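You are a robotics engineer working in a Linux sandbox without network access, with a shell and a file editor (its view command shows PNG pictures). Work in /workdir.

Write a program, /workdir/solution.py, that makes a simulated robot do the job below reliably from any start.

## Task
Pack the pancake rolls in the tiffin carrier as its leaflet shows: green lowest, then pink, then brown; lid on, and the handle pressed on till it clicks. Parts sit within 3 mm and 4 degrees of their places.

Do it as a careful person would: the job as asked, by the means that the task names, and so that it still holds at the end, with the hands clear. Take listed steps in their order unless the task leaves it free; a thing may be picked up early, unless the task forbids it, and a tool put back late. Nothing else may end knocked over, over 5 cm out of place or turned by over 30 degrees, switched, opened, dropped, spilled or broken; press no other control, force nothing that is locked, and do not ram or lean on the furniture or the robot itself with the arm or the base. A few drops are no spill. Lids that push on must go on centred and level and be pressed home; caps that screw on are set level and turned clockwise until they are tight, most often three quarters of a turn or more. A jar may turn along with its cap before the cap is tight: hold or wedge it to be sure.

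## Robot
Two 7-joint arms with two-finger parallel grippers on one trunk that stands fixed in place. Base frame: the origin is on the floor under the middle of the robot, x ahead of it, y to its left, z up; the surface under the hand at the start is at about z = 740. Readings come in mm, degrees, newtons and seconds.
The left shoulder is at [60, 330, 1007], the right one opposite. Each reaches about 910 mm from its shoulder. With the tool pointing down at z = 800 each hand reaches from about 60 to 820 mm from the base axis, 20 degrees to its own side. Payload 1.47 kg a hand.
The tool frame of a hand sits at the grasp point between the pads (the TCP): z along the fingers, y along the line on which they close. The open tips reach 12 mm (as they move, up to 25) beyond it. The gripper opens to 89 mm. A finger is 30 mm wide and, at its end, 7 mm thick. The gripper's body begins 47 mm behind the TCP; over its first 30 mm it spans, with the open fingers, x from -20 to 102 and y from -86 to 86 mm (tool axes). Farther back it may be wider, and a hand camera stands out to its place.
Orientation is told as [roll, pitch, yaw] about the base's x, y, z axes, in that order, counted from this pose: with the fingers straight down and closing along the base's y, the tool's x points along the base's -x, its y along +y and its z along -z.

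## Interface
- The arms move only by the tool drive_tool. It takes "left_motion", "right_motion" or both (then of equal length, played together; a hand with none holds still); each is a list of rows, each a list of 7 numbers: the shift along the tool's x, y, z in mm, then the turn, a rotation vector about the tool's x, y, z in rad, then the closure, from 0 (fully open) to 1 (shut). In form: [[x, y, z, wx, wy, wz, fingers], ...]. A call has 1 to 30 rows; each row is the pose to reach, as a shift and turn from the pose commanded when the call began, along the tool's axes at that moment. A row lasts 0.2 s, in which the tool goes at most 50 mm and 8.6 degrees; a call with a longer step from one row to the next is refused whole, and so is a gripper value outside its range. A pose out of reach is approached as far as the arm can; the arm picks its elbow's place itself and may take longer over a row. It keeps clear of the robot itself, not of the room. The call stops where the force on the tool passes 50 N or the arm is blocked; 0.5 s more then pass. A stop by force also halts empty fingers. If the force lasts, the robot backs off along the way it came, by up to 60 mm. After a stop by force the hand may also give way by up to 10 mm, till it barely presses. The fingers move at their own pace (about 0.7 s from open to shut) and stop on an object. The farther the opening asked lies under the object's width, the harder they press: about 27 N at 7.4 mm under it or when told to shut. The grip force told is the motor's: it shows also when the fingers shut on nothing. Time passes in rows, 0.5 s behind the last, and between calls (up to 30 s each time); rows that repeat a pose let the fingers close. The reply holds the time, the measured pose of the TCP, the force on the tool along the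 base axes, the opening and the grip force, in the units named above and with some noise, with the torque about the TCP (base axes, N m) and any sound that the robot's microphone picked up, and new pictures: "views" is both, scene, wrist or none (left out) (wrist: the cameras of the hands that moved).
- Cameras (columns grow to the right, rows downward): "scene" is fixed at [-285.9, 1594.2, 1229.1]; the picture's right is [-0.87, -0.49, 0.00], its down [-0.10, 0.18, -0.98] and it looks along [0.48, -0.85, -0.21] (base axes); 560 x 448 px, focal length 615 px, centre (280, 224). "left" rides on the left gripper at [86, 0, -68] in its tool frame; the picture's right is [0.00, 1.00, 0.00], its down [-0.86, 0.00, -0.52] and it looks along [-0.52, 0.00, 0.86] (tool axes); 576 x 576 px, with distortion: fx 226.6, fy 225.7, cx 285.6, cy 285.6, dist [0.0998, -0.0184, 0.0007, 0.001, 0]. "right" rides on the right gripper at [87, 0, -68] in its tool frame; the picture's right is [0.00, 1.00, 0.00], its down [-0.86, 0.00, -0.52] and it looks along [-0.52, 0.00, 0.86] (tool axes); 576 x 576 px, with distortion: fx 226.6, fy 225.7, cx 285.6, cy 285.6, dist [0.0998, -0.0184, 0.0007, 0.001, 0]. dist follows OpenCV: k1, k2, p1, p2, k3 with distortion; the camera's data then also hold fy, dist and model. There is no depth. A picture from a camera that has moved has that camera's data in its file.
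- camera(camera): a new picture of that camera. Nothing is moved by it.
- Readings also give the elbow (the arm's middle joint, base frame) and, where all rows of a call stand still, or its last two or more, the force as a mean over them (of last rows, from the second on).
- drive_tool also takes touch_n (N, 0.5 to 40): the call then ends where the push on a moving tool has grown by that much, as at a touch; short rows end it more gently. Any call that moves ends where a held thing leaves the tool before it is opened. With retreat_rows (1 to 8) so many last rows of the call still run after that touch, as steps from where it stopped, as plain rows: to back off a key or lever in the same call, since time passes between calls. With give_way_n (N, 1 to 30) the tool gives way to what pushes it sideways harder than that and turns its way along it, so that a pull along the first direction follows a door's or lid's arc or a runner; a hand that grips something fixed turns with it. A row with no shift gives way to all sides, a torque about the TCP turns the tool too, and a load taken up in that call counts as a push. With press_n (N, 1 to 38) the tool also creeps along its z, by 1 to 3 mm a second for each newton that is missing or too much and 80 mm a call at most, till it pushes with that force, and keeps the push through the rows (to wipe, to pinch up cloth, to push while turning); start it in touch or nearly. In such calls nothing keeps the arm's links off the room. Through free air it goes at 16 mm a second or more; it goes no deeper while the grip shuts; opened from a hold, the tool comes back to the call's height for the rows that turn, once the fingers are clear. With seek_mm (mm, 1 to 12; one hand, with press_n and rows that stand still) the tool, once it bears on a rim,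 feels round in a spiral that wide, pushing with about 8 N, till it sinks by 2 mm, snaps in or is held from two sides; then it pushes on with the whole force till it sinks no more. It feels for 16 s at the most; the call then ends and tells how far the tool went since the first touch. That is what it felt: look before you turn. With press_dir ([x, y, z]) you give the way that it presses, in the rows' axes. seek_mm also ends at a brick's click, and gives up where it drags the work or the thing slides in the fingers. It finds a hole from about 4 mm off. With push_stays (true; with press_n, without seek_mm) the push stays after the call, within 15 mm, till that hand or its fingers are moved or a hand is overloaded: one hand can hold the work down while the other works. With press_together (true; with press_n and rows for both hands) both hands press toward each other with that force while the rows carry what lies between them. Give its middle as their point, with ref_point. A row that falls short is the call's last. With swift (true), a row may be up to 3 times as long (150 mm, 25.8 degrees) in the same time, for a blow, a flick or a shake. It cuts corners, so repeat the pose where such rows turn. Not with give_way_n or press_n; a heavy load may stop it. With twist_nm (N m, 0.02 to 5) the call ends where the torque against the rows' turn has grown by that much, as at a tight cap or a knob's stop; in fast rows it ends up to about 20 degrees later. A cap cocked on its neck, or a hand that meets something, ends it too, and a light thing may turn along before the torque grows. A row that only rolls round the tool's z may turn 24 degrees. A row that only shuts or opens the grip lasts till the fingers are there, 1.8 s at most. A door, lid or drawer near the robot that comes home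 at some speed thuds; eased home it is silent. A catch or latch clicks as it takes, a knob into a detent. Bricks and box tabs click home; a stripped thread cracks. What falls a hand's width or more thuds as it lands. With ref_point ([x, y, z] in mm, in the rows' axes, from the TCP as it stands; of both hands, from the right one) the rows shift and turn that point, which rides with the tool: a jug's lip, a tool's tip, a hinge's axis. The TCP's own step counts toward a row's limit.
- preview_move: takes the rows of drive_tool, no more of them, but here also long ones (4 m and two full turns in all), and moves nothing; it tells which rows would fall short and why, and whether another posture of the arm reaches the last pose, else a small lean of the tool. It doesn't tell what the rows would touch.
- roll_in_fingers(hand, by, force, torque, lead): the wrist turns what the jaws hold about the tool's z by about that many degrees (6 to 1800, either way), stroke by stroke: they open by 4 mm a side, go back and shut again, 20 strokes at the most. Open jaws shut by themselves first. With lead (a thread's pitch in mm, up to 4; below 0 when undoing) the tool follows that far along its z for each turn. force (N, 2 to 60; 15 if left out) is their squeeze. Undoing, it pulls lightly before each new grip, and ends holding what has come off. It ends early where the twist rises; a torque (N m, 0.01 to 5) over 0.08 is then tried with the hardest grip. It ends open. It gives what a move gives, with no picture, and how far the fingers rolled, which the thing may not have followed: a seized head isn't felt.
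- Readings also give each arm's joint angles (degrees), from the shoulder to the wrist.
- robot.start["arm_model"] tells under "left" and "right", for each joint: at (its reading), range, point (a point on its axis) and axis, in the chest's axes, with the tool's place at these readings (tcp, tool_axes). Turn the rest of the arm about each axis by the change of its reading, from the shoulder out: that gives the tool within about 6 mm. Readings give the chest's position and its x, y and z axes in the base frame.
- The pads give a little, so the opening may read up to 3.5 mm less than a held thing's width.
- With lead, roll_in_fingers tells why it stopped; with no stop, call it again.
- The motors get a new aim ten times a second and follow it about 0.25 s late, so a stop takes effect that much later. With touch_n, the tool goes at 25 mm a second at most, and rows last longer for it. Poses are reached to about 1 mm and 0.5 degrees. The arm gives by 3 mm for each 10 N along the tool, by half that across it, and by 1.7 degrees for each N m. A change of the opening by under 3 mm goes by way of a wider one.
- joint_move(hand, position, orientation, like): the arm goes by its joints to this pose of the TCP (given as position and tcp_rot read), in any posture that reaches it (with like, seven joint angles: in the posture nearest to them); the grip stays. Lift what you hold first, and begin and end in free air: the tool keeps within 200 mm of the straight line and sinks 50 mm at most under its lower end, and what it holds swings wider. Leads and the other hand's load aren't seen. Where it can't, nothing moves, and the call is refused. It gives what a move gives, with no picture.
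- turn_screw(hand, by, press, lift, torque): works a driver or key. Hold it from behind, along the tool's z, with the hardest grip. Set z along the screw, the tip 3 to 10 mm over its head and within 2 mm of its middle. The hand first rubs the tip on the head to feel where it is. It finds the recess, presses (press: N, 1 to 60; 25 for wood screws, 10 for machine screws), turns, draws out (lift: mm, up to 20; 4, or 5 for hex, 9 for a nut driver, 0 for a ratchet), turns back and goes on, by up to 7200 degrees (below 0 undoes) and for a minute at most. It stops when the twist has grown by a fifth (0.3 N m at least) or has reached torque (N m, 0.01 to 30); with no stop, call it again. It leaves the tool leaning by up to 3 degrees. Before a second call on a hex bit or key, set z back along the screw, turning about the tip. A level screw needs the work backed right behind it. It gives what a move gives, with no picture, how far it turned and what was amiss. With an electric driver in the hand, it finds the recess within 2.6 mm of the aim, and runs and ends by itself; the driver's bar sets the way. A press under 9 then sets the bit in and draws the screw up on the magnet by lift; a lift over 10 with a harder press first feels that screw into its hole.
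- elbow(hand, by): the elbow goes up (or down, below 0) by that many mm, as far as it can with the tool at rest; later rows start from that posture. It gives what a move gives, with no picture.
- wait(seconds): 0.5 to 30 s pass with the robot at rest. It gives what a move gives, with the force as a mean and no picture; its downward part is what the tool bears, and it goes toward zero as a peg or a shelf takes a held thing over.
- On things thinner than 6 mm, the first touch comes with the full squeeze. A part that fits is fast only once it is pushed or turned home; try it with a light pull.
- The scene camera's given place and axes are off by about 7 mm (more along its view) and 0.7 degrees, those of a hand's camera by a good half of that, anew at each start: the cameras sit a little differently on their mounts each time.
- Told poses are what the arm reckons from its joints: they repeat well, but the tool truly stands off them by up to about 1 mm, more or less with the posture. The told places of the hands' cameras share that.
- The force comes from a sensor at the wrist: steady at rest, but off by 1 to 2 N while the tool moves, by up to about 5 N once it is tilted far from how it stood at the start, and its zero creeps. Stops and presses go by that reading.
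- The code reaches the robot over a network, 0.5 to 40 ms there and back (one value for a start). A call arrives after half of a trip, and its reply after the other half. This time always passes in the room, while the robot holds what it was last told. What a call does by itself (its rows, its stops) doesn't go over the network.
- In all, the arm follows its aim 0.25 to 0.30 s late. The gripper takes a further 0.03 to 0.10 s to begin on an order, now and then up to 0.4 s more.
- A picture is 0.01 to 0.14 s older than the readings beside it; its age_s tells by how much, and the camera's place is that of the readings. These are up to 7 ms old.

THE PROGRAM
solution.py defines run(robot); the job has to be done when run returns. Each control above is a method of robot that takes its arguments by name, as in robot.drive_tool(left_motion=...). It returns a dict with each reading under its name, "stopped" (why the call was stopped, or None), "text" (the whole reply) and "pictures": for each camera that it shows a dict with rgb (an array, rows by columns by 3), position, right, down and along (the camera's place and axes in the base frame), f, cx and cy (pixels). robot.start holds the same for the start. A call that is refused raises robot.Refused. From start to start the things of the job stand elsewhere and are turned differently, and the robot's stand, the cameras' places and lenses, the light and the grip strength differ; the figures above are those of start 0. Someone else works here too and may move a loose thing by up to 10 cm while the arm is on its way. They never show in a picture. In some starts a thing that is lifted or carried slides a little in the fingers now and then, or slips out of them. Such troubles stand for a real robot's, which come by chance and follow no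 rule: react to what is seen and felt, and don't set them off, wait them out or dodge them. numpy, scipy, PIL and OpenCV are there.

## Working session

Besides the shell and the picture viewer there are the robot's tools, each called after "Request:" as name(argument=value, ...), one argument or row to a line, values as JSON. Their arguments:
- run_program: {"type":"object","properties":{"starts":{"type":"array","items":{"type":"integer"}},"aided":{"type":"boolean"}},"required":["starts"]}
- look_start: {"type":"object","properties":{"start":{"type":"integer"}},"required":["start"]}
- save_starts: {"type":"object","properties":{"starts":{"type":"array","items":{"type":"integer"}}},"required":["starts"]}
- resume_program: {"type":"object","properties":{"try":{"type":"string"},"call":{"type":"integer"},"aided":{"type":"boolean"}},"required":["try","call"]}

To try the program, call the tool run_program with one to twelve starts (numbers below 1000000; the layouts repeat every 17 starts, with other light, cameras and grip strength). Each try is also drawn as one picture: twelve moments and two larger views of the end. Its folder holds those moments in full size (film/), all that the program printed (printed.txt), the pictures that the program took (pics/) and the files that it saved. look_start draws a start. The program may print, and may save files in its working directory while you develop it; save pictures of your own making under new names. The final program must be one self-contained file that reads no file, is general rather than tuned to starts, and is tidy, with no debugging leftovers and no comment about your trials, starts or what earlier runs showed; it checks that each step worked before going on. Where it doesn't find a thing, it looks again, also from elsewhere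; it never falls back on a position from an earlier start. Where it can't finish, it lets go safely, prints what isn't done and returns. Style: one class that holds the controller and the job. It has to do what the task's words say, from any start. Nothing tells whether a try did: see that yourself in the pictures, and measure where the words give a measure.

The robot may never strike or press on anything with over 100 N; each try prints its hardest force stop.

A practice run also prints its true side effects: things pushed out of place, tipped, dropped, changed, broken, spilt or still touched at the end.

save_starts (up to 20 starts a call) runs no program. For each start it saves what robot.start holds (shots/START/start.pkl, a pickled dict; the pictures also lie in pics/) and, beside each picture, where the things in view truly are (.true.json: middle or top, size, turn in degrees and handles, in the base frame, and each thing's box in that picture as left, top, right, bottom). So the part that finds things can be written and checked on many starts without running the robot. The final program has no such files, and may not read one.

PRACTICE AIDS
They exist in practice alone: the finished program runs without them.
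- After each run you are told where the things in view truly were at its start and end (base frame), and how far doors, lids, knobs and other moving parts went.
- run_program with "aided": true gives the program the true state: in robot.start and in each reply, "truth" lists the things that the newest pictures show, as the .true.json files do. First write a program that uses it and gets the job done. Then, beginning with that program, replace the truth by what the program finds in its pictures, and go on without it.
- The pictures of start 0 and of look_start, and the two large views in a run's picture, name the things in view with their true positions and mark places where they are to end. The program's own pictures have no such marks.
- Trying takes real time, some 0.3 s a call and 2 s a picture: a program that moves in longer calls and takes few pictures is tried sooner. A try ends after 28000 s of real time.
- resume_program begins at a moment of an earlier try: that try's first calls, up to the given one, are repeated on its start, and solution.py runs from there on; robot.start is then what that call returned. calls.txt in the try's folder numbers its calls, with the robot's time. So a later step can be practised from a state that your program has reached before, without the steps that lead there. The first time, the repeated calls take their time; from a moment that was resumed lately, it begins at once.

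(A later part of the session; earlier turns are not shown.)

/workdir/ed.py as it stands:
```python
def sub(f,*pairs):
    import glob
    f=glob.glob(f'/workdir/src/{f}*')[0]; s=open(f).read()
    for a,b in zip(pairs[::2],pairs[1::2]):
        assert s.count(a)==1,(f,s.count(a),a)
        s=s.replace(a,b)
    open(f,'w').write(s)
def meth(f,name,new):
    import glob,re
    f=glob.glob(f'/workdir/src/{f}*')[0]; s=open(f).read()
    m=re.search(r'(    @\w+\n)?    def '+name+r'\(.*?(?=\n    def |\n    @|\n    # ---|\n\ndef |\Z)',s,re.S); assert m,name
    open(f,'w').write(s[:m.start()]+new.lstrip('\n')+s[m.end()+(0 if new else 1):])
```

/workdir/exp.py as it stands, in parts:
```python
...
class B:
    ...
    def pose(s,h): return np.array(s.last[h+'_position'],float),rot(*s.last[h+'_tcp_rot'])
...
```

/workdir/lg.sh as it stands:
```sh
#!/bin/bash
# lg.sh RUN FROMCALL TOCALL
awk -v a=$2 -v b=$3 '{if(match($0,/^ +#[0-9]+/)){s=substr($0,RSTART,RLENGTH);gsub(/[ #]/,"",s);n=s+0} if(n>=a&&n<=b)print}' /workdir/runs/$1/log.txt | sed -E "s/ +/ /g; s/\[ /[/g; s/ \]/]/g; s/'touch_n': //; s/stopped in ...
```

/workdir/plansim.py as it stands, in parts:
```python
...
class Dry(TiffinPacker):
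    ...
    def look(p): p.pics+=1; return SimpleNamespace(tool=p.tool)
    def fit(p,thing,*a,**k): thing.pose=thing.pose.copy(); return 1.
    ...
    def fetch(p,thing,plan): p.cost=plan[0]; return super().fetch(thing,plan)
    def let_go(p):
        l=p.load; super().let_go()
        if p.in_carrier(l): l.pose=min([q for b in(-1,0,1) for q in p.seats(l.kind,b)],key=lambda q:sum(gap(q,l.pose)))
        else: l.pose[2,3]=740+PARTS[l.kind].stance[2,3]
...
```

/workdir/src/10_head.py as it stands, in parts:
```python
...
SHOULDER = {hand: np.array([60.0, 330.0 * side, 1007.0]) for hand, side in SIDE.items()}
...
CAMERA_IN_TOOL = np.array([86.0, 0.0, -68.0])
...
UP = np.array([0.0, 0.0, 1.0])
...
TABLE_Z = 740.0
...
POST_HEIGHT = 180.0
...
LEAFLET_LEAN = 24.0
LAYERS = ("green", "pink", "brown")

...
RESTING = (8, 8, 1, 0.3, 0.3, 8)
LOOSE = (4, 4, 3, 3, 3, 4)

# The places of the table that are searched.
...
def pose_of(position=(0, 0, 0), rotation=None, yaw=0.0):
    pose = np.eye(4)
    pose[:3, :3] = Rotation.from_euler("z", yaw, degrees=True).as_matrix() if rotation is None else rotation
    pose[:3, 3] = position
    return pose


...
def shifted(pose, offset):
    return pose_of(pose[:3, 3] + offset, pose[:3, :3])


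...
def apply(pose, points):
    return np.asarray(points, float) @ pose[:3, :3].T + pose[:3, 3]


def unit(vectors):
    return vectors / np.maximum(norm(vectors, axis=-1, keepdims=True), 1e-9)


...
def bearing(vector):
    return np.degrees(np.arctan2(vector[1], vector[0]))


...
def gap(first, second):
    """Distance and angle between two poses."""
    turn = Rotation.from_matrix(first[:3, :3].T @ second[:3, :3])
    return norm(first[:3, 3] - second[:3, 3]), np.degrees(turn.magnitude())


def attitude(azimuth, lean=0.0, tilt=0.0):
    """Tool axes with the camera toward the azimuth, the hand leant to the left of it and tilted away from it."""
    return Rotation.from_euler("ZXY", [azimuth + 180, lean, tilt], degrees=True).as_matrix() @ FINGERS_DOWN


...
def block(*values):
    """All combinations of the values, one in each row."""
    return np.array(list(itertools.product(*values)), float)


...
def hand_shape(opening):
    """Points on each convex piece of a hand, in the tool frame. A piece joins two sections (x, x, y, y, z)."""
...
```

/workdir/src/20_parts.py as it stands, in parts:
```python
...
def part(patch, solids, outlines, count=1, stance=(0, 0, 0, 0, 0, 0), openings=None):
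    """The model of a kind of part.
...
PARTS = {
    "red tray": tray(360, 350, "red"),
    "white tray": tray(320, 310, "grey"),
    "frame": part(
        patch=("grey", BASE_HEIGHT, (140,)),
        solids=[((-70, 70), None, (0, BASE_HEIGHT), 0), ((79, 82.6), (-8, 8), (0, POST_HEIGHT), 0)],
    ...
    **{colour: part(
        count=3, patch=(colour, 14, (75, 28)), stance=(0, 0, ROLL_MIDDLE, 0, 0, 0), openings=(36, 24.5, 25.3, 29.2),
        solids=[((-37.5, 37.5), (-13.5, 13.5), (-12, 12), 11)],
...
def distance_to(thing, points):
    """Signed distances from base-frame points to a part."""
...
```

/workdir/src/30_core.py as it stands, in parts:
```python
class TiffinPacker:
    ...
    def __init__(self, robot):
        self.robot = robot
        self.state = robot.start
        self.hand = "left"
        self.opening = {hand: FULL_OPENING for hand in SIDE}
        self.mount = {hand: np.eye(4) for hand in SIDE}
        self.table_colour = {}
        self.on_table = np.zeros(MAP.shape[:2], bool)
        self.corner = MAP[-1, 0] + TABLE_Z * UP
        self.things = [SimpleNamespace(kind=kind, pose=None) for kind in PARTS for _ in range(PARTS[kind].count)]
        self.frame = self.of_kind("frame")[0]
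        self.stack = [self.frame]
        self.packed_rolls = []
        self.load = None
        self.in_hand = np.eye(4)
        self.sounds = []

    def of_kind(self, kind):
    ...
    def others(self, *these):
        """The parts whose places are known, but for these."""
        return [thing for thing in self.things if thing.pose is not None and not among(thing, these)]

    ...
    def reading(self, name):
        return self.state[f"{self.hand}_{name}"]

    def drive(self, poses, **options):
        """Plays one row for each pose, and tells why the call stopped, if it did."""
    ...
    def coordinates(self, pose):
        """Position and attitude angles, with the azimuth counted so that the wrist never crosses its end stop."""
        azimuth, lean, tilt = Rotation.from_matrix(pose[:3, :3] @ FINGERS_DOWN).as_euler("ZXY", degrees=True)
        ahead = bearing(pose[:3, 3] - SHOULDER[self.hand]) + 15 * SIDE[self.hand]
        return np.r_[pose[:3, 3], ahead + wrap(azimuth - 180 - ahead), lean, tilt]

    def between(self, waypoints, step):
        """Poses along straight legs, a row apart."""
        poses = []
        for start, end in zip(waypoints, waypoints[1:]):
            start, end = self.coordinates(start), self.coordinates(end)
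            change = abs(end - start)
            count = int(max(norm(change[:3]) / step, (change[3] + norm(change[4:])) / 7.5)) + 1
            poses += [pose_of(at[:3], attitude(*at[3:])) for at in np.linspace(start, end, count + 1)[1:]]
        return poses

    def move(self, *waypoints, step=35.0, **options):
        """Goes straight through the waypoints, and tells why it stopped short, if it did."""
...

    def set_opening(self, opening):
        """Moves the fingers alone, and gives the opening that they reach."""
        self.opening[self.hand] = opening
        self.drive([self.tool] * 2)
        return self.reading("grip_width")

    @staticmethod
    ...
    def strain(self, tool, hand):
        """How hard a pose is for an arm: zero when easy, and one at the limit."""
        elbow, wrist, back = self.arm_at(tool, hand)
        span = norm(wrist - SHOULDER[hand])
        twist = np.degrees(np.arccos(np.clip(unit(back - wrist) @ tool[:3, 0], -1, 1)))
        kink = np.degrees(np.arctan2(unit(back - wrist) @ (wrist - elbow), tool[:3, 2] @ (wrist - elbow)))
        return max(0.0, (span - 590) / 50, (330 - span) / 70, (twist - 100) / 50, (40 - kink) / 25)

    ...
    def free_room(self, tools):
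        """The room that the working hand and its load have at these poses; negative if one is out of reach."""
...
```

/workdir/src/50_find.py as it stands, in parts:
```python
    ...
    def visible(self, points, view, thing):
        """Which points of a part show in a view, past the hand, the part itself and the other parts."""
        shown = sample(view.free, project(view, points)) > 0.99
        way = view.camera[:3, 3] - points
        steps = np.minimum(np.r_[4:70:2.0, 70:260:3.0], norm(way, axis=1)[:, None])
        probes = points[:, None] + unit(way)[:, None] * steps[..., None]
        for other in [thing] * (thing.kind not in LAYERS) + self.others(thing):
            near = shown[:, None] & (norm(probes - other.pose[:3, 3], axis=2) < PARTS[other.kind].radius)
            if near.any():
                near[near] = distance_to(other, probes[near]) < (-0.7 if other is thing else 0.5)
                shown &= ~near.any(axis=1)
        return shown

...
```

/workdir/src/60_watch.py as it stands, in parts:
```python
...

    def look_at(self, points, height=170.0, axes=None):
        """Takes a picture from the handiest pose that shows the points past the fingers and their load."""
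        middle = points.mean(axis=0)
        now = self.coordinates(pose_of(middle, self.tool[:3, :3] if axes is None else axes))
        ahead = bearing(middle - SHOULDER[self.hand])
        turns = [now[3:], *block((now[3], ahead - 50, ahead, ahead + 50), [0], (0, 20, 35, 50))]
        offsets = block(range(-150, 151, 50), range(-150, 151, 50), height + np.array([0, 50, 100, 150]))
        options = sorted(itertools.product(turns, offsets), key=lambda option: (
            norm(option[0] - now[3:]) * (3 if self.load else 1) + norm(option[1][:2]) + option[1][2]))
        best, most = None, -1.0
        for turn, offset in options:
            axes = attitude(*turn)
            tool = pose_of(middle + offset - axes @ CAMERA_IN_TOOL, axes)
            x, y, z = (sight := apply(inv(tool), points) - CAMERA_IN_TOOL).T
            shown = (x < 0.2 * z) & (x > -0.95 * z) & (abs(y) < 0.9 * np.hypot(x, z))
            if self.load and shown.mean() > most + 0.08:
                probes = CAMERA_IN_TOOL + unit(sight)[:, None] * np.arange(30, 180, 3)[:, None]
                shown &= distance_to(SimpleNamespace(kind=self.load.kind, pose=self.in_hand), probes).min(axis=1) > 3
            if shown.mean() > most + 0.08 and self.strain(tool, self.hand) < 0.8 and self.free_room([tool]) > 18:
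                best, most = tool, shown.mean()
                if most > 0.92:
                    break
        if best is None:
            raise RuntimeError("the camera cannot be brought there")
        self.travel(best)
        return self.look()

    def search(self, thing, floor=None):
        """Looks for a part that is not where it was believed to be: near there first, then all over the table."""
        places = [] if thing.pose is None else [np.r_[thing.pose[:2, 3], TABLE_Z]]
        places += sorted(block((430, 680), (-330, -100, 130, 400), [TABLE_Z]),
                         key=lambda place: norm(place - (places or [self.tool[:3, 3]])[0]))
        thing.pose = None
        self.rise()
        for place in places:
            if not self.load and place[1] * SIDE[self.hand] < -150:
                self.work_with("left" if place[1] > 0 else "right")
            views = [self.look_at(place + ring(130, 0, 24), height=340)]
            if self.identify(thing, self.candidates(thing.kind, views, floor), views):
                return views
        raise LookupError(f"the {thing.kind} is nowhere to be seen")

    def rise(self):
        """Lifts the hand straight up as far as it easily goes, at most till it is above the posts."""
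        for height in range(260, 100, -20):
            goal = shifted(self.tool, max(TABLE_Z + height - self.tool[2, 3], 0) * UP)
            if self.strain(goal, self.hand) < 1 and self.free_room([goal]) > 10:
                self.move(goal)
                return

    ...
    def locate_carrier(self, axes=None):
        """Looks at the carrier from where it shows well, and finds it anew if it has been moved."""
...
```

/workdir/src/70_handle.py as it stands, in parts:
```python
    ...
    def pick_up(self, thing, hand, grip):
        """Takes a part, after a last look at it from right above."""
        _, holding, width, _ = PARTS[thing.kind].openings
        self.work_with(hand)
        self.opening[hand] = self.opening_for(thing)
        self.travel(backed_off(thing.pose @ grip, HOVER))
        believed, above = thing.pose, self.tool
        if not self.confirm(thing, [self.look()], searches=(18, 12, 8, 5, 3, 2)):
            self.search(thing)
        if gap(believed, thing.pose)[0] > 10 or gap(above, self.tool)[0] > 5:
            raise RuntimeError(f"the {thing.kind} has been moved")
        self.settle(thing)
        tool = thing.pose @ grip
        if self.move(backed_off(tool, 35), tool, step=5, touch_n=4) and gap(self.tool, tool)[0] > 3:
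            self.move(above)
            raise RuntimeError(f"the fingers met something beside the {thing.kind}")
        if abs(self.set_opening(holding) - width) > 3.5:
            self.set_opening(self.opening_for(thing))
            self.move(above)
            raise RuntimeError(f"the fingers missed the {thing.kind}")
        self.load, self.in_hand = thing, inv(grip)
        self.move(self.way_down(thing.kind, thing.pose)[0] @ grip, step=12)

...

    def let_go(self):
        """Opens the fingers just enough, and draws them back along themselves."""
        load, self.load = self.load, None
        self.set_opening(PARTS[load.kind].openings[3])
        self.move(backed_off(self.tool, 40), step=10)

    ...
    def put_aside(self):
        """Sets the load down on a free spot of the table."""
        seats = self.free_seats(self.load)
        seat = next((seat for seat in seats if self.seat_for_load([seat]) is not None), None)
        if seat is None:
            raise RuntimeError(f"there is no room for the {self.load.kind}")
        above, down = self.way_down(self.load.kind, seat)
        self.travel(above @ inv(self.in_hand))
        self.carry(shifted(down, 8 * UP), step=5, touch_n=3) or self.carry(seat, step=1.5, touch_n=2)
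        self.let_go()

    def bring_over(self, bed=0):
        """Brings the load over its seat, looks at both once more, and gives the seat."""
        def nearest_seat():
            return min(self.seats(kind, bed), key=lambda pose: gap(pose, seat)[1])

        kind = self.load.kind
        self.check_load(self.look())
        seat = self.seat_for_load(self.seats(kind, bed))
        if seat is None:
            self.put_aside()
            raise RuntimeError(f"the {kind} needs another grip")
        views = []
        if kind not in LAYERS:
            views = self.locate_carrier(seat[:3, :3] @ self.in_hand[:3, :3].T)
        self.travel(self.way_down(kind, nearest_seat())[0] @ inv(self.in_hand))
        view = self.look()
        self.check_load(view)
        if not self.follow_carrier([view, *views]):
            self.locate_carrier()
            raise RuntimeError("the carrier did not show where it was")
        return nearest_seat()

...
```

View /tmp/a.png

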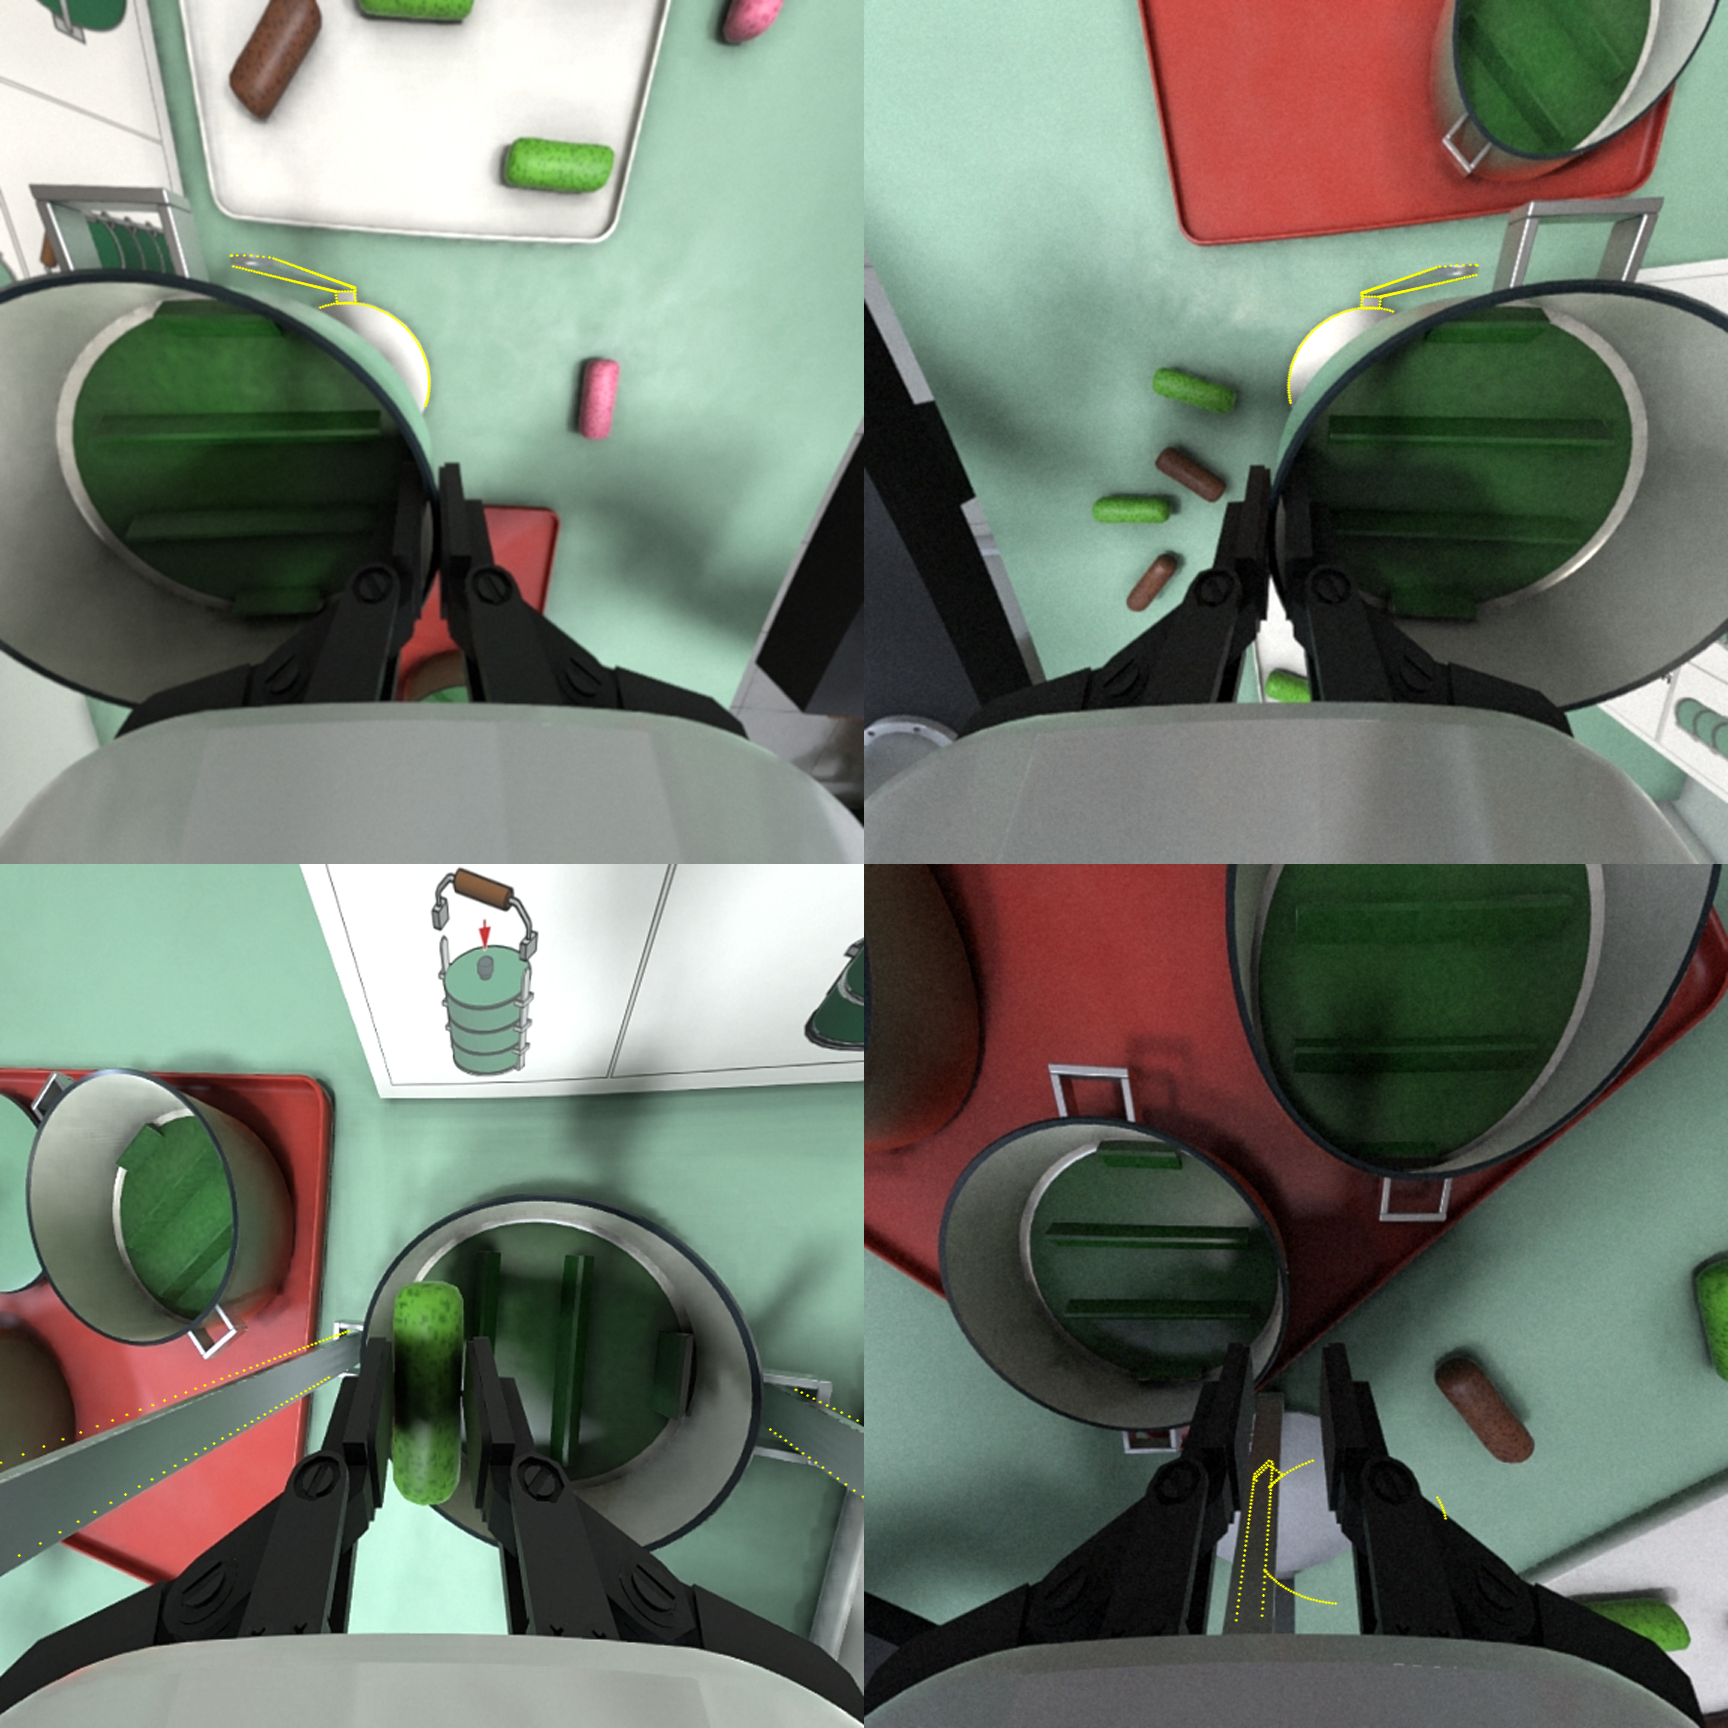

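```bash
cd /workdir && export OMP_NUM_THREADS=1 OPENBLAS_NUM_THREADS=1 && python - <<'E'
from ed import *
sub('10','LAYERS = ("green"','OVER_POSTS = TABLE_Z + POST_HEIGHT + 12\nLAYERS = ("green"','LOOSE = (4, 4, 3, 3, 3, 4)','LOOSE = (4, 4, 3, 3, 3, 4)\nPINCHED = (6, 0.5, 3, 0.3, 6, 0.2)')
meth('30','travel','''
    def headroom(self, tool):
        """How far the hand and its load are above the posts at a pose."""
        points = [hand_shape(round(self.opening[self.hand])).points]
        points += [apply(self.in_hand, PARTS[self.load.kind].skin)] if self.load else []
        return apply(tool, np.vstack(points))[:, 2].min() - OVER_POSTS

    def travel(self, goal):
        """Goes to a pose by an arch over the posts, wherever they may stand by now, and feels its way down."""
        def raised(pose, extra, pull):
            inward = unit((SHOULDER[self.hand] - pose[:3, 3]) * [1, 1, 0])
            return shifted(pose, max(extra - self.headroom(pose), 0) * UP + pull * inward)

        start, best, most = self.tool, None, -np.inf
        wanted = min(15.0, self.free_room([start]) - 2, self.free_room([goal]) - 2)
        for extra, first, second in sorted(block((0, 40), (0, 40, 80), (0, 40, 80)), key=sum):
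            arch = [raised(start, extra, first), raised(goal, extra, second)]
            room = self.free_room(self.between([start, *arch, goal], 25))
            if room > most + 1:
                best, most = arch, room
            if room >= wanted:
                break
        if most < min(wanted, 1.0):
            raise RuntimeError("the hand has no clear way")
        if self.headroom(goal) > -5:
            stopped = self.move(*best, goal)
        else:
            stopped = self.move(*best) or self.move(goal, step=8, touch_n=3)
        if stopped or gap(self.tool, goal)[0] > 8:
            raise RuntimeError("the hand was stopped on its way")
''')
sub('30','''            count = int(max(norm(change[:3]) / step, (change[3] + norm(change[4:])) / 7.5)) + 1
''','''            count = int(np.ceil(max(norm(change[:3]) / step, (change[3] + norm(change[4:])) / 7.5)))
''','self.free_room(self.between([start, *arch, goal], 25))','self.free_room(self.between([start, *arch, goal], 25) + [goal])')
sub('30','''        self.sounds = []
''','''        self.bed = 0
        self.sounds = []
''')
sub('50','''        for other in [thing] * (thing.kind not in LAYERS) + self.others(thing):
''','''        screens = [thing] * (thing.kind not in LAYERS) + self.others(thing, self.load)
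        if self.load and self.load is not thing:
            screens.append(SimpleNamespace(kind=self.load.kind, pose=view.tool @ self.in_hand))
        for other in screens:
''')
meth('50','confirm','''
    def confirm(self, thing, views, freedom=RESTING, searches=(12, 8, 5, 3, 2, 2), enough=0.45):
        """Whether the views show a part about where it is believed to be. If so, its pose is refined."""
        believed, results = thing.pose, [(enough, thing.pose)]
        for reaches in (searches, (4, 3, 2, 2)):
            thing.pose = believed
            results.append((self.fit(thing, views, freedom, reaches), thing.pose))
            if results[-1][0] > 0.72:
                break
        thing.pose = max(results, key=lambda result: result[0])[1]
        return thing.pose is not believed
''')
meth('60','look_at','''
    def look_at(self, points, height=170.0, axes=None):
        """Takes a picture from the handiest pose over the posts that shows the points past the fingers."""
        middle = points.mean(axis=0)
        now = self.coordinates(pose_of(middle, self.tool[:3, :3] if axes is None else axes))
        ahead = bearing(middle - SHOULDER[self.hand])
        turns = [now[3:], *block((now[3], ahead - 50, ahead, ahead + 50), [0], (0, 20, 35, 50))]
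        offsets = block(range(-150, 151, 30), range(-150, 151, 30), [height])
        options = sorted(itertools.product(turns, offsets),
                         key=lambda option: norm(option[0] - now[3:]) * (3 if self.load else 1) + norm(option[1][:2]))
        best, most = None, -1.0
        for turn, offset in options:
            axes = attitude(*turn)
            tool = pose_of(middle + offset - axes @ CAMERA_IN_TOOL, axes)
            tool = shifted(tool, max(8 - self.headroom(tool), 0) * UP)
            x, y, z = (sight := apply(inv(tool), points) - CAMERA_IN_TOOL).T
            shown = (x < 0.2 * z) & (x > -0.95 * z) & (abs(y) < 0.9 * np.hypot(x, z))
            if self.load and shown.mean() > most + 0.08:
                probes = CAMERA_IN_TOOL + unit(sight)[:, None] * np.arange(30, 180, 3)[:, None]
                shown &= distance_to(SimpleNamespace(kind=self.load.kind, pose=self.in_hand), probes).min(axis=1) > 3
            if shown.mean() > most + 0.08 and self.strain(tool, self.hand) < 0.8 and self.free_room([tool]) > 15:
                best, most = tool, shown.mean()
                if most > 0.92:
                    break
        if best is None:
            raise RuntimeError("the camera cannot be brought there")
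        self.travel(best)
        return self.look()
''')
meth('60','rise','')
sub('60','        self.rise()\n','')
meth('60','check_load','''
    def holds(self, thing):
        """Whether the fingers press on something as wide as a part."""
        width = PARTS[thing.kind].openings[2]
        return abs(self.reading("grip_width") - width) < 3.5 and self.reading("grip_force") > 0.3

    def check_load(self, view):
        """Measures how the load sits in the fingers. If it has left them, it is looked for."""
        load = self.load
        freedom = PINCHED if load.kind in LAYERS else LOOSE
        if not (self.holds(load) and self.confirm(load, [view], freedom, (24, 16, 10, 6, 4, 3, 2))):
            self.load = None
            self.search(load)
            raise RuntimeError(f"the {load.kind} has left the hand")
        self.in_hand = inv(view.tool) @ load.pose
''')
sub('70','''        if abs(self.set_opening(holding) - width) > 3.5:
''','''        self.set_opening(PARTS[thing.kind].openings[1])
        if not self.holds(thing):
''','''        _, holding, width, _ = PARTS[thing.kind].openings
''','',
'''    def let_go(self):''','''    def let_go(self, seat):''','''        load, self.load = self.load, None
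''','''        load, self.load = self.load, None
        load.pose = seat
''')
s=open('src/70_handle.py').read().replace('self.let_go()','self.let_go(seat)'); open('src/70_handle.py','w').write(s)
meth('30','set_opening','''
    def set_opening(self, opening):
        """Moves the fingers alone."""
        self.opening[self.hand] = opening
        self.drive([self.tool] * 2)
''')
sub('70','''        views = []
        if kind not in LAYERS:
            views = self.locate_carrier(seat[:3, :3] @ self.in_hand[:3, :3].T)
''','''        views = self.locate_carrier(seat[:3, :3] @ self.in_hand[:3, :3].T)
''')
sub('20','(36, 24.5, 25.3, 29.2)','(36, 24.1, 24.8, 29.2)')
s=open('plansim.py').read().replace('def let_go(p):','def let_go(p,seat):').replace('super().let_go()','super().let_go(seat)'); open('plansim.py','w').write(s)
E
python -m cProfile -o /tmp/prof plansim.py 10 && python -c "
import pstats;pstats.Stats('/tmp/prof').sort_stats('cumtime').print_stats(32)" | grep -v '^$' | cut -c1-130 | tail -30
```

```text
start 10 [723.  63.] 94
The carrier is packed.
   ti/l [45,0,12] 0.0 | gr/r [-48,17,31] 1.8 | gr/r [1,-17,25] 1.6 | gr/l [-3,0,10] 0.2 | ti/l [45,0,12] 0.0 | pi/l [-85,17,25] 1.5 | pi/r [41,-17,25] 1.5 | pi/l [-96,0,10] 0.3 | ti/l [45,0,3] 0.6 | br/r [-1,-17,25] 1.6 | br/r [3,14,25] 3.8 | br/r [50,0,25] 0.8 | li/l [10,0,15] 0.1 | ha/r [77,20,25] 1.4
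   pics 78 calls 219 t 47
    [  18    5 -158   40    0   -5 -133    5 -437    0] [ 147   68  -27  144   99   94  105   51 -202    1] elbows 42
        1    0.000    0.000   47.405   47.405 <string>:1246(pack)
        8    0.000    0.000   47.201    5.900 <string>:1236(complete)
       12    0.002    0.000   41.192    3.433 <string>:1212(add_rolls)
       47    0.008    0.000   36.892    0.785 <string>:993(best_grip)
    17536    0.152    0.000   35.768    0.002 <string>:962(difficulty)
48421/34011    0.101    0.000   30.426    0.001 {built-in method builtins.sorted}
    12707    0.028    0.000   29.477    0.002 <string>:995(<genexpr>)
    12660    0.101    0.000   29.420    0.002 <string>:972(taking)
     7066    8.621    0.001   14.666    0.002 <string>:490(room_for)
    94146    5.465    0.000   13.497    0.000 <string>:469(arm_at)
91928/25236    0.082    0.000   12.911    0.001 {built-in method builtins.max}
    67086    1.188    0.000   12.870    0.000 <string>:482(strain)
    82804    0.071    0.000   12.585    0.000 <string>:964(<genexpr>)
   780864    2.400    0.000    7.563    0.000 <string>:91(unit)
     2420    0.069    0.000    7.467    0.003 <string>:984(setting)
      166    0.004    0.000    6.761    0.041 <string>:418(move)
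     7066    0.459    0.000    6.724    0.001 <string>:503(hand_points)
       10    0.000    0.000    6.009    0.601 <string>:1197(add_part)
       75    0.003    0.000    5.836    0.078 <string>:527(travel)
      219    0.055    0.000    5.246    0.024 <string>:391(drive)
      219    0.047    0.000    4.999    0.023 plansim.py:12(drive_tool)
  1519297    4.634    0.000    4.634    0.000 {method 'reduce' of 'numpy.ufunc' objects}
       36    0.005    0.000    4.531    0.126 <string>:908(locate_carrier)
       36    0.166    0.005    4.507    0.125 <string>:848(look_at)
       14    0.001    0.000    4.006    0.286 <string>:1074(bring_over)
    21486    1.542    0.000    3.467    0.000 <string>:293(distance_to)
       14    0.000    0.000    3.386    0.242 plansim.py:46(fetch)
       14    0.000    0.000    3.386    0.242 <string>:1171(fetch)
       14    0.001    0.000    3.386    0.242 plansim.py:43(pick_up)
```

```bash
cd /workdir && cat src/*.py dev.py > solution.py
```

```text
(no output)
```

Request:
run_program(
  starts=[0,1,3,10,13],
  aided=true,
)

```text
start 0: the program ran to its end; ended at 408 s after 233 calls; force stops 0; side effects: none; picture: runs/013_start0/film.png
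truly, at the start (base frame, mm): carrier frame middle [485.0, 60.0, 830.0], turned -86.0 degrees; enamel tin middle [543.0, 280.0, 766.0], turned -135.0 degrees; green pancake roll middle [745.0, 44.0, 752.0], turned 74.0 degrees; green pancake roll middle [579.0, -120.0, 756.0], turned 148.0 degrees; green pancake roll middle [325.0, -117.0, 752.0], turned 90.0 degrees; enamel tin middle [543.0, 460.0, 766.0], turned -135.0 degrees; pink pancake roll middle [518.0, -206.0, 756.0], turned -161.0 degrees; pink pancake roll middle [424.0, -350.0, 752.0], turned -21.0 degrees; pink pancake roll middle [651.0, -218.0, 756.0], turned -77.0 degrees; enamel tin middle [717.0, 280.0, 766.0], turned -135.0 degrees; brown pancake roll middle [687.0, -423.0, 752.0], turned 39.0 degrees; brown pancake roll middle [619.0, 88.0, 752.0], turned -96.0 degrees; brown pancake roll middle [587.0, -305.0, 756.0], turned -20.0 degrees; enamel lid middle [717.0, 460.0, 762.0], turned -90.0 degrees; carrier handle middle [728.0, -220.0, 778.0], turned -90.0 degrees; white parts tray middle [618.0, -220.0, 746.0], turned -90.0 degrees
truly, at the end (base frame, mm): carrier frame middle [485.0, 60.0, 830.0], turned -86.0 degrees; enamel tin middle [486.0, 59.0, 767.0], turned 94.0 degrees; enamel tin middle [486.0, 60.0, 812.0], turned 93.0 degrees; pink pancake roll middle [518.0, -206.0, 756.0], turned -161.0 degrees; pink pancake roll middle [424.0, -350.0, 752.0], turned -21.0 degrees; enamel tin middle [717.0, 280.0, 766.0], turned -135.0 degrees; brown pancake roll middle [687.0, -423.0, 752.0], turned 39.0 degrees; brown pancake roll middle [619.0, 88.0, 752.0], turned -96.0 degrees; brown pancake roll middle [587.0, -305.0, 756.0], turned -20.0 degrees; enamel lid middle [717.0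, 460.0, 762.0], turned -90.0 degrees; carrier handle middle [728.0, -220.0, 778.0], turned -90.0 degrees; red parts tray middle [630.0, 370.0, 746.0], turned -90.0 degrees; white parts tray middle [618.0, -220.0, 746.0], turned -90.0 degrees
Not done: tin, pink, tin, brown, lid, handle (the tin is nowhere to be seen).

start 1: the program ran to its end; ended at 501 s after 268 calls; force stops 0; side effects: none; picture: runs/013_start1/film.png
truly, at the start (base frame, mm): carrier frame middle [652.0, 112.0, 830.0], turned -96.0 degrees; enamel tin middle [593.0, 330.0, 766.0], turned -135.0 degrees; green pancake roll middle [494.0, 121.0, 752.0], turned -23.0 degrees; green pancake roll middle [559.0, -262.0, 756.0], turned -27.0 degrees; green pancake roll middle [776.0, 116.0, 752.0], turned 63.0 degrees; enamel tin middle [593.0, 510.0, 766.0], turned -135.0 degrees; pink pancake roll middle [628.0, -51.0, 756.0], turned 68.0 degrees; pink pancake roll middle [648.0, -153.0, 756.0], turned -108.0 degrees; pink pancake roll middle [765.0, -297.0, 756.0], turned 9.0 degrees; enamel tin middle [767.0, 330.0, 766.0], turned -135.0 degrees; brown pancake roll middle [411.0, -93.0, 752.0], turned 49.0 degrees; brown pancake roll middle [476.0, 35.0, 752.0], turned 137.0 degrees; brown pancake roll middle [404.0, -312.0, 752.0], turned 0.0 degrees; enamel lid middle [767.0, 510.0, 762.0], turned -90.0 degrees; carrier handle middle [719.0, -108.0, 778.0], turned -79.0 degrees; white parts tray middle [668.0, -170.0, 746.0], turned -90.0 degrees
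truly, at the end (base frame, mm): carrier frame middle [652.0, 112.0, 830.0], turned -96.0 degrees; enamel tin middle [652.0, 112.0, 767.0], turned -96.0 degrees; enamel tin middle [651.0, 113.0, 812.0], turned 84.0 degrees; pink pancake roll middle [628.0, -51.0, 756.0], turned 68.0 degrees; pink pancake roll middle [648.0, -153.0, 756.0], turned -108.0 degrees; pink pancake roll middle [765.0, -297.0, 756.0], turned 9.0 degrees; enamel tin middle [767.0, 330.0, 766.0], turned -135.0 degrees; brown pancake roll middle [411.0, -93.0, 752.0], turned 49.0 degrees; brown pancake roll middle [476.0, 35.0, 752.0], turned 137.0 degrees; brown pancake roll middle [404.0, -312.0, 752.0], turned 0.0 degrees; enamel lid middle [767.0, 510.0, 762.0], turned -90.0 degrees; carrier handle middle [719.0, -108.0, 778.0], turned -79.0 degrees
Once more: the fingers missed the green.
Once more: the green has been moved.
Not done: tin, pink, tin, brown, lid, handle (the tin is nowhere to be seen).

start 3: the program ran to its end; ended at 465 s after 256 calls; force stops 0; side effects: none; picture: runs/013_start3/film.png
truly, at the start (base frame, mm): carrier frame middle [614.0, 63.0, 830.0], turned -8.0 degrees; enamel tin middle [543.0, 280.0, 766.0], turned -135.0 degrees; green pancake roll middle [449.0, 105.0, 752.0], turned -123.0 degrees; green pancake roll middle [390.0, -179.0, 752.0], turned -52.0 degrees; green pancake roll middle [363.0, -354.0, 752.0], turned -145.0 degrees; enamel tin middle [543.0, 460.0, 766.0], turned -135.0 degrees; pink pancake roll middle [399.0, 11.0, 752.0], turned -156.0 degrees; pink pancake roll middle [706.0, -447.0, 752.0], turned 160.0 degrees; pink pancake roll middle [520.0, -130.0, 756.0], turned -121.0 degrees; enamel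 tin middle [717.0, 280.0, 766.0], turned -135.0 degrees; brown pancake roll middle [518.0, -220.0, 756.0], turned -1.0 degrees; brown pancake roll middle [622.0, -106.0, 756.0], turned -99.0 degrees; brown pancake roll middle [564.0, -313.0, 756.0], turned -87.0 degrees; enamel lid middle [717.0, 460.0, 762.0], turned -90.0 degrees; carrier handle middle [735.0, -227.0, 778.0], turned 77.0 degrees; white parts tray middle [618.0, -220.0, 746.0], turned -90.0 degrees
truly, at the end (base frame, mm): carrier frame middle [614.0, 63.0, 830.0], turned -8.0 degrees; enamel tin middle [614.0, 64.0, 767.0], turned 171.0 degrees; enamel tin middle [614.0, 63.0, 812.0], turned 172.0 degrees; pink pancake roll middle [399.0, 11.0, 752.0], turned -156.0 degrees; pink pancake roll middle [706.0, -447.0, 752.0], turned 160.0 degrees; pink pancake roll middle [520.0, -130.0, 756.0], turned -121.0 degrees; enamel tin middle [717.0, 280.0, 766.0], turned -135.0 degrees; brown pancake roll middle [518.0, -220.0, 756.0], turned -1.0 degrees; brown pancake roll middle [564.0, -313.0, 756.0], turned -87.0 degrees; enamel lid middle [717.0, 460.0, 762.0], turned -90.0 degrees; carrier handle middle [735.0, -227.0, 778.0], turned 77.0 degrees; red parts tray middle [630.0, 370.0, 746.0], turned -90.0 degrees; white parts tray middle [618.0, -220.0, 746.0], turned -90.0 degrees
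Once more: the green has left the hand.
Once more: the green has been moved.
Not done: tin, pink, tin, brown, lid, handle (the tin is nowhere to be seen).

start 10: the program ran to its end; ended at 315 s after 173 calls; force stops 0; side effects: none; picture: runs/013_start10/film.png
truly, at the start (base frame, mm): carrier frame middle [723.0, 63.0, 830.0], turned 94.0 degrees; enamel tin middle [593.0, 280.0, 766.0], turned -135.0 degrees; green pancake roll middle [568.0, -106.0, 756.0], turned -3.0 degrees; green pancake roll middle [562.0, -292.0, 756.0], turned 132.0 degrees; green pancake roll middle [675.0, -191.0, 756.0], turned 1.0 degrees; enamel tin middle [593.0, 460.0, 766.0], turned -135.0 degrees; pink pancake roll middle [495.0, 68.0, 752.0], turned -85.0 degrees; pink pancake roll middle [457.0, -214.0, 752.0], turned 84.0 degrees; pink pancake roll middle [676.0, -287.0, 756.0], turned -139.0 degrees; enamel tin middle [767.0, 280.0, 766.0], turned -135.0 degrees; brown pancake roll middle [568.0, -220.0, 756.0], turned -1.0 degrees; brown pancake roll middle [765.0, -153.0, 756.0], turned 50.0 degrees; brown pancake roll middle [585.0, -357.0, 756.0], turned 3.0 degrees; enamel lid middle [767.0, 460.0, 762.0], turned -90.0 degrees; carrier handle middle [763.0, -336.0, 776.0], turned -103.0 degrees; white parts tray middle [668.0, -220.0, 746.0], turned -90.0 degrees
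truly, at the end (base frame, mm): carrier frame middle [723.0, 63.0, 830.0], turned 94.0 degrees; enamel tin middle [724.0, 62.0, 767.0], turned 94.0 degrees; green pancake roll middle [725.0, 61.0, 761.0], turned 4.0 degrees; green pancake roll middle [727.0, 19.0, 761.0], turned -175.0 degrees; green pancake roll middle [720.0, 105.0, 761.0], turned 3.0 degrees; enamel tin middle [593.0, 460.0, 766.0], turned -135.0 degrees; pink pancake roll middle [495.0, 68.0, 752.0], turned -85.0 degrees; pink pancake roll middle [457.0, -214.0, 752.0], turned 84.0 degrees; pink pancake roll middle [676.0, -287.0, 756.0], turned -139.0 degrees; enamel tin middle [767.0, 280.0, 766.0], turned -135.0 degrees; brown pancake roll middle [568.0, -220.0, 756.0], turned -1.0 degrees; brown pancake roll middle [765.0, -153.0, 756.0], turned 50.0 degrees; brown pancake roll middle [585.0, -357.0, 756.0], turned 3.0 degrees; enamel lid middle [767.0, 460.0, 762.0], turned -90.0 degrees; carrier handle middle [763.0, -336.0, 776.0], turned -103.0 degrees
Not done: green, tin, pink, tin, brown, lid, handle (no hand can take the green).

start 13: the program ran to its end; ended at 414 s after 248 calls; force stops 0; side effects: none; picture: runs/013_start13/film.png
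truly, at the start (base frame, mm): carrier frame middle [416.0, -36.0, 830.0], turned -95.0 degrees; enamel tin middle [543.0, 180.0, 766.0], turned -135.0 degrees; green pancake roll middle [721.0, -380.0, 756.0], turned 82.0 degrees; green pancake roll middle [516.0, -342.0, 756.0], turned 86.0 degrees; green pancake roll middle [521.0, -251.0, 756.0], turned -73.0 degrees; enamel tin middle [543.0, 360.0, 766.0], turned -135.0 degrees; pink pancake roll middle [535.0, -168.0, 756.0], turned -180.0 degrees; pink pancake roll middle [518.0, -425.0, 756.0], turned -1.0 degrees; pink pancake roll middle [651.0, -195.0, 756.0], turned -108.0 degrees; enamel tin middle [717.0, 180.0, 766.0], turned -135.0 degrees; brown pancake roll middle [475.0, -503.0, 752.0], turned -177.0 degrees; brown pancake roll middle [715.0, -281.0, 756.0], turned 88.0 degrees; brown pancake roll middle [626.0, -363.0, 756.0], turned 65.0 degrees; enamel lid middle [717.0, 360.0, 762.0], turned -90.0 degrees; carrier handle middle [659.0, -75.0, 774.0], turned 16.0 degrees; white parts tray middle [619.0, -312.0, 746.0], turned -91.0 degrees
truly, at the end (base frame, mm): carrier frame middle [416.0, -36.0, 830.0], turned -95.0 degrees; enamel tin middle [416.0, -37.0, 767.0], turned 85.0 degrees; green pancake roll middle [413.0, -81.0, 761.0], turned 176.0 degrees; enamel tin middle [416.0, -36.0, 812.0], turned 85.0 degrees; pink pancake roll middle [535.0, -168.0, 756.0], turned -180.0 degrees; pink pancake roll middle [518.0, -425.0, 756.0], turned -1.0 degrees; pink pancake roll middle [651.0, -195.0, 756.0], turned -108.0 degrees; enamel tin middle [717.0, 180.0, 766.0], turned -135.0 degrees; brown pancake roll middle [475.0, -503.0, 752.0], turned -177.0 degrees; brown pancake roll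 middle [715.0, -281.0, 756.0], turned 88.0 degrees; brown pancake roll middle [626.0, -363.0, 756.0], turned 65.0 degrees; enamel lid middle [717.0, 360.0, 762.0], turned -90.0 degrees; carrier handle middle [659.0, -75.0, 774.0], turned 16.0 degrees; red checked napkin middle [555.0, 536.0, 763.0], its own corners [[554.0, 631.0, 741.0], [655.0, 573.0, 741.0], [584.0, 486.0, 744.0], [464.0, 552.0, 741.0]], 19% lying open; white parts tray middle [619.0, -312.0, 746.0], turned -91.0 degrees; red parts tray middle [630.0, 270.0, 746.0], turned -90.0 degrees
Not done: tin, pink, tin, brown, lid, handle (the tin is nowhere to be seen).
```

```bash
cd /workdir && cat > lf.sh <<'E'
#!/bin/bash
/workdir/lg.sh $1 $2 $3 ${4:-170} | grep -v elbow | sed -E 's/ J \[[^]]*\]//; s/LOOK frame \[[^]]*\] -?[0-9]+/LOOK/' | grep -v "^> \(check\|add_\|locate\|let_go\)"
E
chmod +x lf.sh; for s in 0 1 3 10 13; do tail -1 runs/013_start$s/log.txt | cut -c1-330; done; grep -n -B12 -A4 "> search" runs/013_start0/log.txt | cut -c1-150 | head -30; ./lf.sh 013_start10 160 180
```

```text
END frame [485.0, 60.0] -86 ti(1.1,0.9,767|0,0) ti(0.1,1.0,812|-1,0) ['#229 the tin is nowhere to be seen'] calls 233 pics 49 t 408.3 cpu 61 elbow -251.0
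END frame [652.0, 112.0] -96 ti(0.0,0.0,767|0,0) ti(-0.9,-1.1,812|0,0) ['#128 the fingers missed the green', '#138 the green has been moved', '#265 the tin is nowhere to be seen'] calls 268 pics 57 t 501.2 cpu 78 elbow -260.0
END frame [614.0, 63.0] -8 gr(0.0,0.0,761|-1,0) gr(-42.7,2.1,761|-1,0) ti(-0.1,1.0,767|-1,0) ti(0.0,0.0,812|0,0) ['#133 the green has left the hand', '#141 the green has been moved', '#252 the tin is nowhere to be seen'] calls 256 pics 56 t 464.5 cpu 72 elbow -274.0
END frame [723.0, 63.0] 94 gr(-2.1,-1.9,761|0,0) gr(-44.2,-0.9,761|1,0) gr(42.1,0.1,761|-1,0) ti(-1.1,-0.9,767|0,0) ['#169 no hand can take the green'] calls 173 pics 34 t 314.9 cpu 47 elbow -255.9
END frame [416.0, -36.0] -95 ti(1.0,0.1,767|0,0) ti(0.0,0.0,812|0,0) ['#244 the tin is nowhere to be seen'] calls 248 pics 49 t 413.6 cpu 52 elbow -302.1
324-     #187 t343 drive l 12 {'touch_n': 3} [417.5  61.4 912.3] [ 0.7 12.3 92.4] F [ 0.2  0.1 -0.8] w 5.5 26.4 J [ 123   38 -101  129   55   66  -93]
325-     #188 t347 drive l 15 {'touch_n': 4} [417.3  61.2 844.3] [ 1.  12.2 92.9] F [ 0.4  0.  -0.8] w 5.5 27.0 J [115  38 -87 132  62  58 -98] 
326-     #189 t349 drive l 8 {'touch_n': 3} [417.6  61.  835.8] [ 0.9 12.1 92.4] F [0.6 0.2 0.4] w 5.9 26.6 J [114  38 -85 133  63  57 -99] ['stopped 
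327-> let_go  
328-     #190 t350 drive l 2  [417.6  61.  835.8] [ 0.9 12.1 92.4] F [0.3 0.2 0.6] w 16.0 0.0 J [114  38 -85 133  63  57 -99] 
329-     #191 t352 drive l 5  [417.9  69.4 874.6] [ 0.9 12.1 92.4] F [0.4 0.2 0.3] w 16.0 0.1 J [119  37 -94 132  58  61 -96] 
330-> add_part tin 
331-> locate_carrier 
332-     #192 t354 drive l 7  [482.4 128.9 968.1] [ 1.  12.1 92.3] F [0.5 0.2 0.5] w 16.0 0.0 J [ 109   30 -100  119   44   72  -96] 
333-   #193 LOOK frame [485.0, 60.0] -86 gr(45.2,0.9,761|1,0) gr(-42.1,-0.1,761|-1,0) gr(1.1,1.9,761|0,0) ti(1.1,0.9,767|0,0) ti(0.1,1.0,812|-1,0)
334-   fit tin [193] sup 0.02 [485.9  60.8 745.7] -86.2 moved 1.5 0.0 err [-0.1  1.8  1.2] yaw -0.2 tilt 0.0/0
335-   fit tin [193] sup 0.01 [486.   59.5 745.8] -86.2 moved 0.1 0.1 err [0.  0.5 1.3] yaw -0.2 tilt 0.0/0
336:> search tin 745.7603666644898 
337-     #194 t355 drive l 2  [480.9 129.6 995.8] [ 0.9 12.1 92.4] F [0.6 0.2 0.1] w 16.0 0.1 J [ 111   29 -104  116   42   75  -95] 
338-   #195 LOOK frame [485.0, 60.0] -86 gr(45.2,0.9,761|1,0) gr(-42.1,-0.1,761|-1,0) gr(1.1,1.9,761|0,0) ti(1.1,0.9,767|0,0) ti(0.1,1.0,812|-1,0)
339-   fit tin [195] sup 0.31 [524.3 103.7 745.7] 1.2 moved 1.5 1.2 err [38.3 44.7  1.2] yaw 87.2 tilt 0.0/0
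340-   fit tin [195] sup 0.30 [525.3 102.6 745.7] 55.2 moved 1.6 0.0 err [39.3 43.6  1.2] yaw -38.8 tilt 0.0/0
 #160 LOOK gr(-44.2,-0.9,761|1,0) gr(42.1,0.1,761|-1,0) ti(-1.1,-0.9,767|0,0)
 fit tin [160] sup 0.77 [724 61.9 745.7] -86.1 moved 2.9 0.2 err [0 -0.1 1.2] yaw -0.1 tilt 0.1/0
 fit frame [160] sup 0.67 [723.4 62.7 740.4] -85.8 moved 1.0 0.2 err [0.5 -0.3 0.4] yaw 0.2 tilt 0.0/0
 #162 t291 l 4 [719.5 61.7 965.8] [-0.1 10.2 -175.8] F [0.3 -0.1 -0.4] w 24.8 2.1 
 #163 t297 l 18 {3} [720.5 62.5 832.9] [-0.2 10.2 -176.2] F [0.3 0 -0.3] w 24.8 1.4 
 #164 LOOK gr(-44.2,-0.9,761|1,0) gr(42.1,0.1,761|-1,0) ti(-1.1,-0.9,767|0,0) gr(-1.1,-1.9,811|0,0)
 fit green [164] sup 0.71 [725.1 62.7 811.5] -176.2 moved 0.9 2.2 err [0.1 0.7 0.5] yaw -0.2 tilt 2.4/0
 fit green [164] sup 0.72 [725 62.7 811.5] -176.2 moved 0.9 2.3 err [0 0.7 0.5] yaw -0.2 tilt 2.4/0
 fit tin [164, 160] sup 0.78 [723.9 62.1 745.9] -85.9 moved 0.3 0.1 err [-0 0.1 1.4] yaw 0.1 tilt 0.1/0
 fit frame [164, 160] sup 0.65 [722.9 62.5 740.6] -86.1 moved 1.1 0.4 err [-0.1 -0.5 0.6] yaw -0.1 tilt 0.0/0
 #165 t301 l 14 {2} [718.9 61.5 785.6] [0 12.9 -176.1] F [0.4 -0.3 -0.6] w 24.8 2.2 
 #166 t302 l 2 [718.9 61.4 785.7] [-0.1 12.9 -176.1] F [0.5 -0.2 0] w 29.6 0.1 
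 #167 t304 l 5 [709.9 61.2 824.8] [-0.1 12.9 -176.1] F [0.3 -0.1 0] w 29.6 0.2 
 #168 t306 l 7 [655.7 58 967.1] [0 13 -176] F [0.3 -0.2 0.1] w 29.6 0.0 
 #169 LOOK gr(-2.1,-1.9,761|0,0) gr(-44.2,-0.9,761|1,0) gr(42.1,0.1,761|-1,0) ti(-1.1,-0.9,767|0,0)
 fit tin [169] sup 0.85 [724 62.2 746.1] -85.8 moved 0.3 0.1 err [0 0.2 1.6] yaw 0.2 tilt 0.1/0
 fit frame [169] sup 0.79 [723.4 62.7 740.9] -85.8 moved 0.8 0.1 err [0.4 -0.3 0.9] yaw 0.2 tilt 0.0/0
 fit green [169] sup 0.92 [724.6 60.9 761.9] -176.6 moved 1.4 0.7 err [-0.4 -0.1 0.9] yaw -0.6 tilt 0.0/0
 misfit green 0.48 [1.3 0.5 15.8]
 fit green [169] sup 0.83 [720.3 105.5 759.9] -176.3 moved 2.1 0.4 err [0.3 0.5 -1.1] yaw 0.7 tilt 0.0/0
 misfit green 0.91 [-43.5 -0.5 13.8]
 fit green [169] sup 0.77 [727.3 19.6 760.3] 5.4 moved 2.0 0.1 err [0.3 0.6 -0.7] yaw 0.4 tilt 0.0/0
 misfit green 0.65 [42.7 0.2 14.2]
> move_aside green 
!! move_aside LookupError('no hand can take the green')
 #170 t310 l 4 [558.8 149.3 992.8] [0.2 9.1 -177.3] F [0.2 0 -0.3] w 29.6 0.0 
 #172 t315 l 10 [339.5 361.1 1046.2] [0.2 0.3 179.9] F [0.4 0.1 -0.4] w 29.6 0.0 
END frame [723.0, 63.0] 94 gr(-2.1,-1.9,761|0,0) gr(-44.2,-0.9,761|1,0) gr(42.1,0.1,761|-1,0) ti(-1.1,-0.9,767|0,0) ['#169 no hand can take the green'] calls 173 pics 34 
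```

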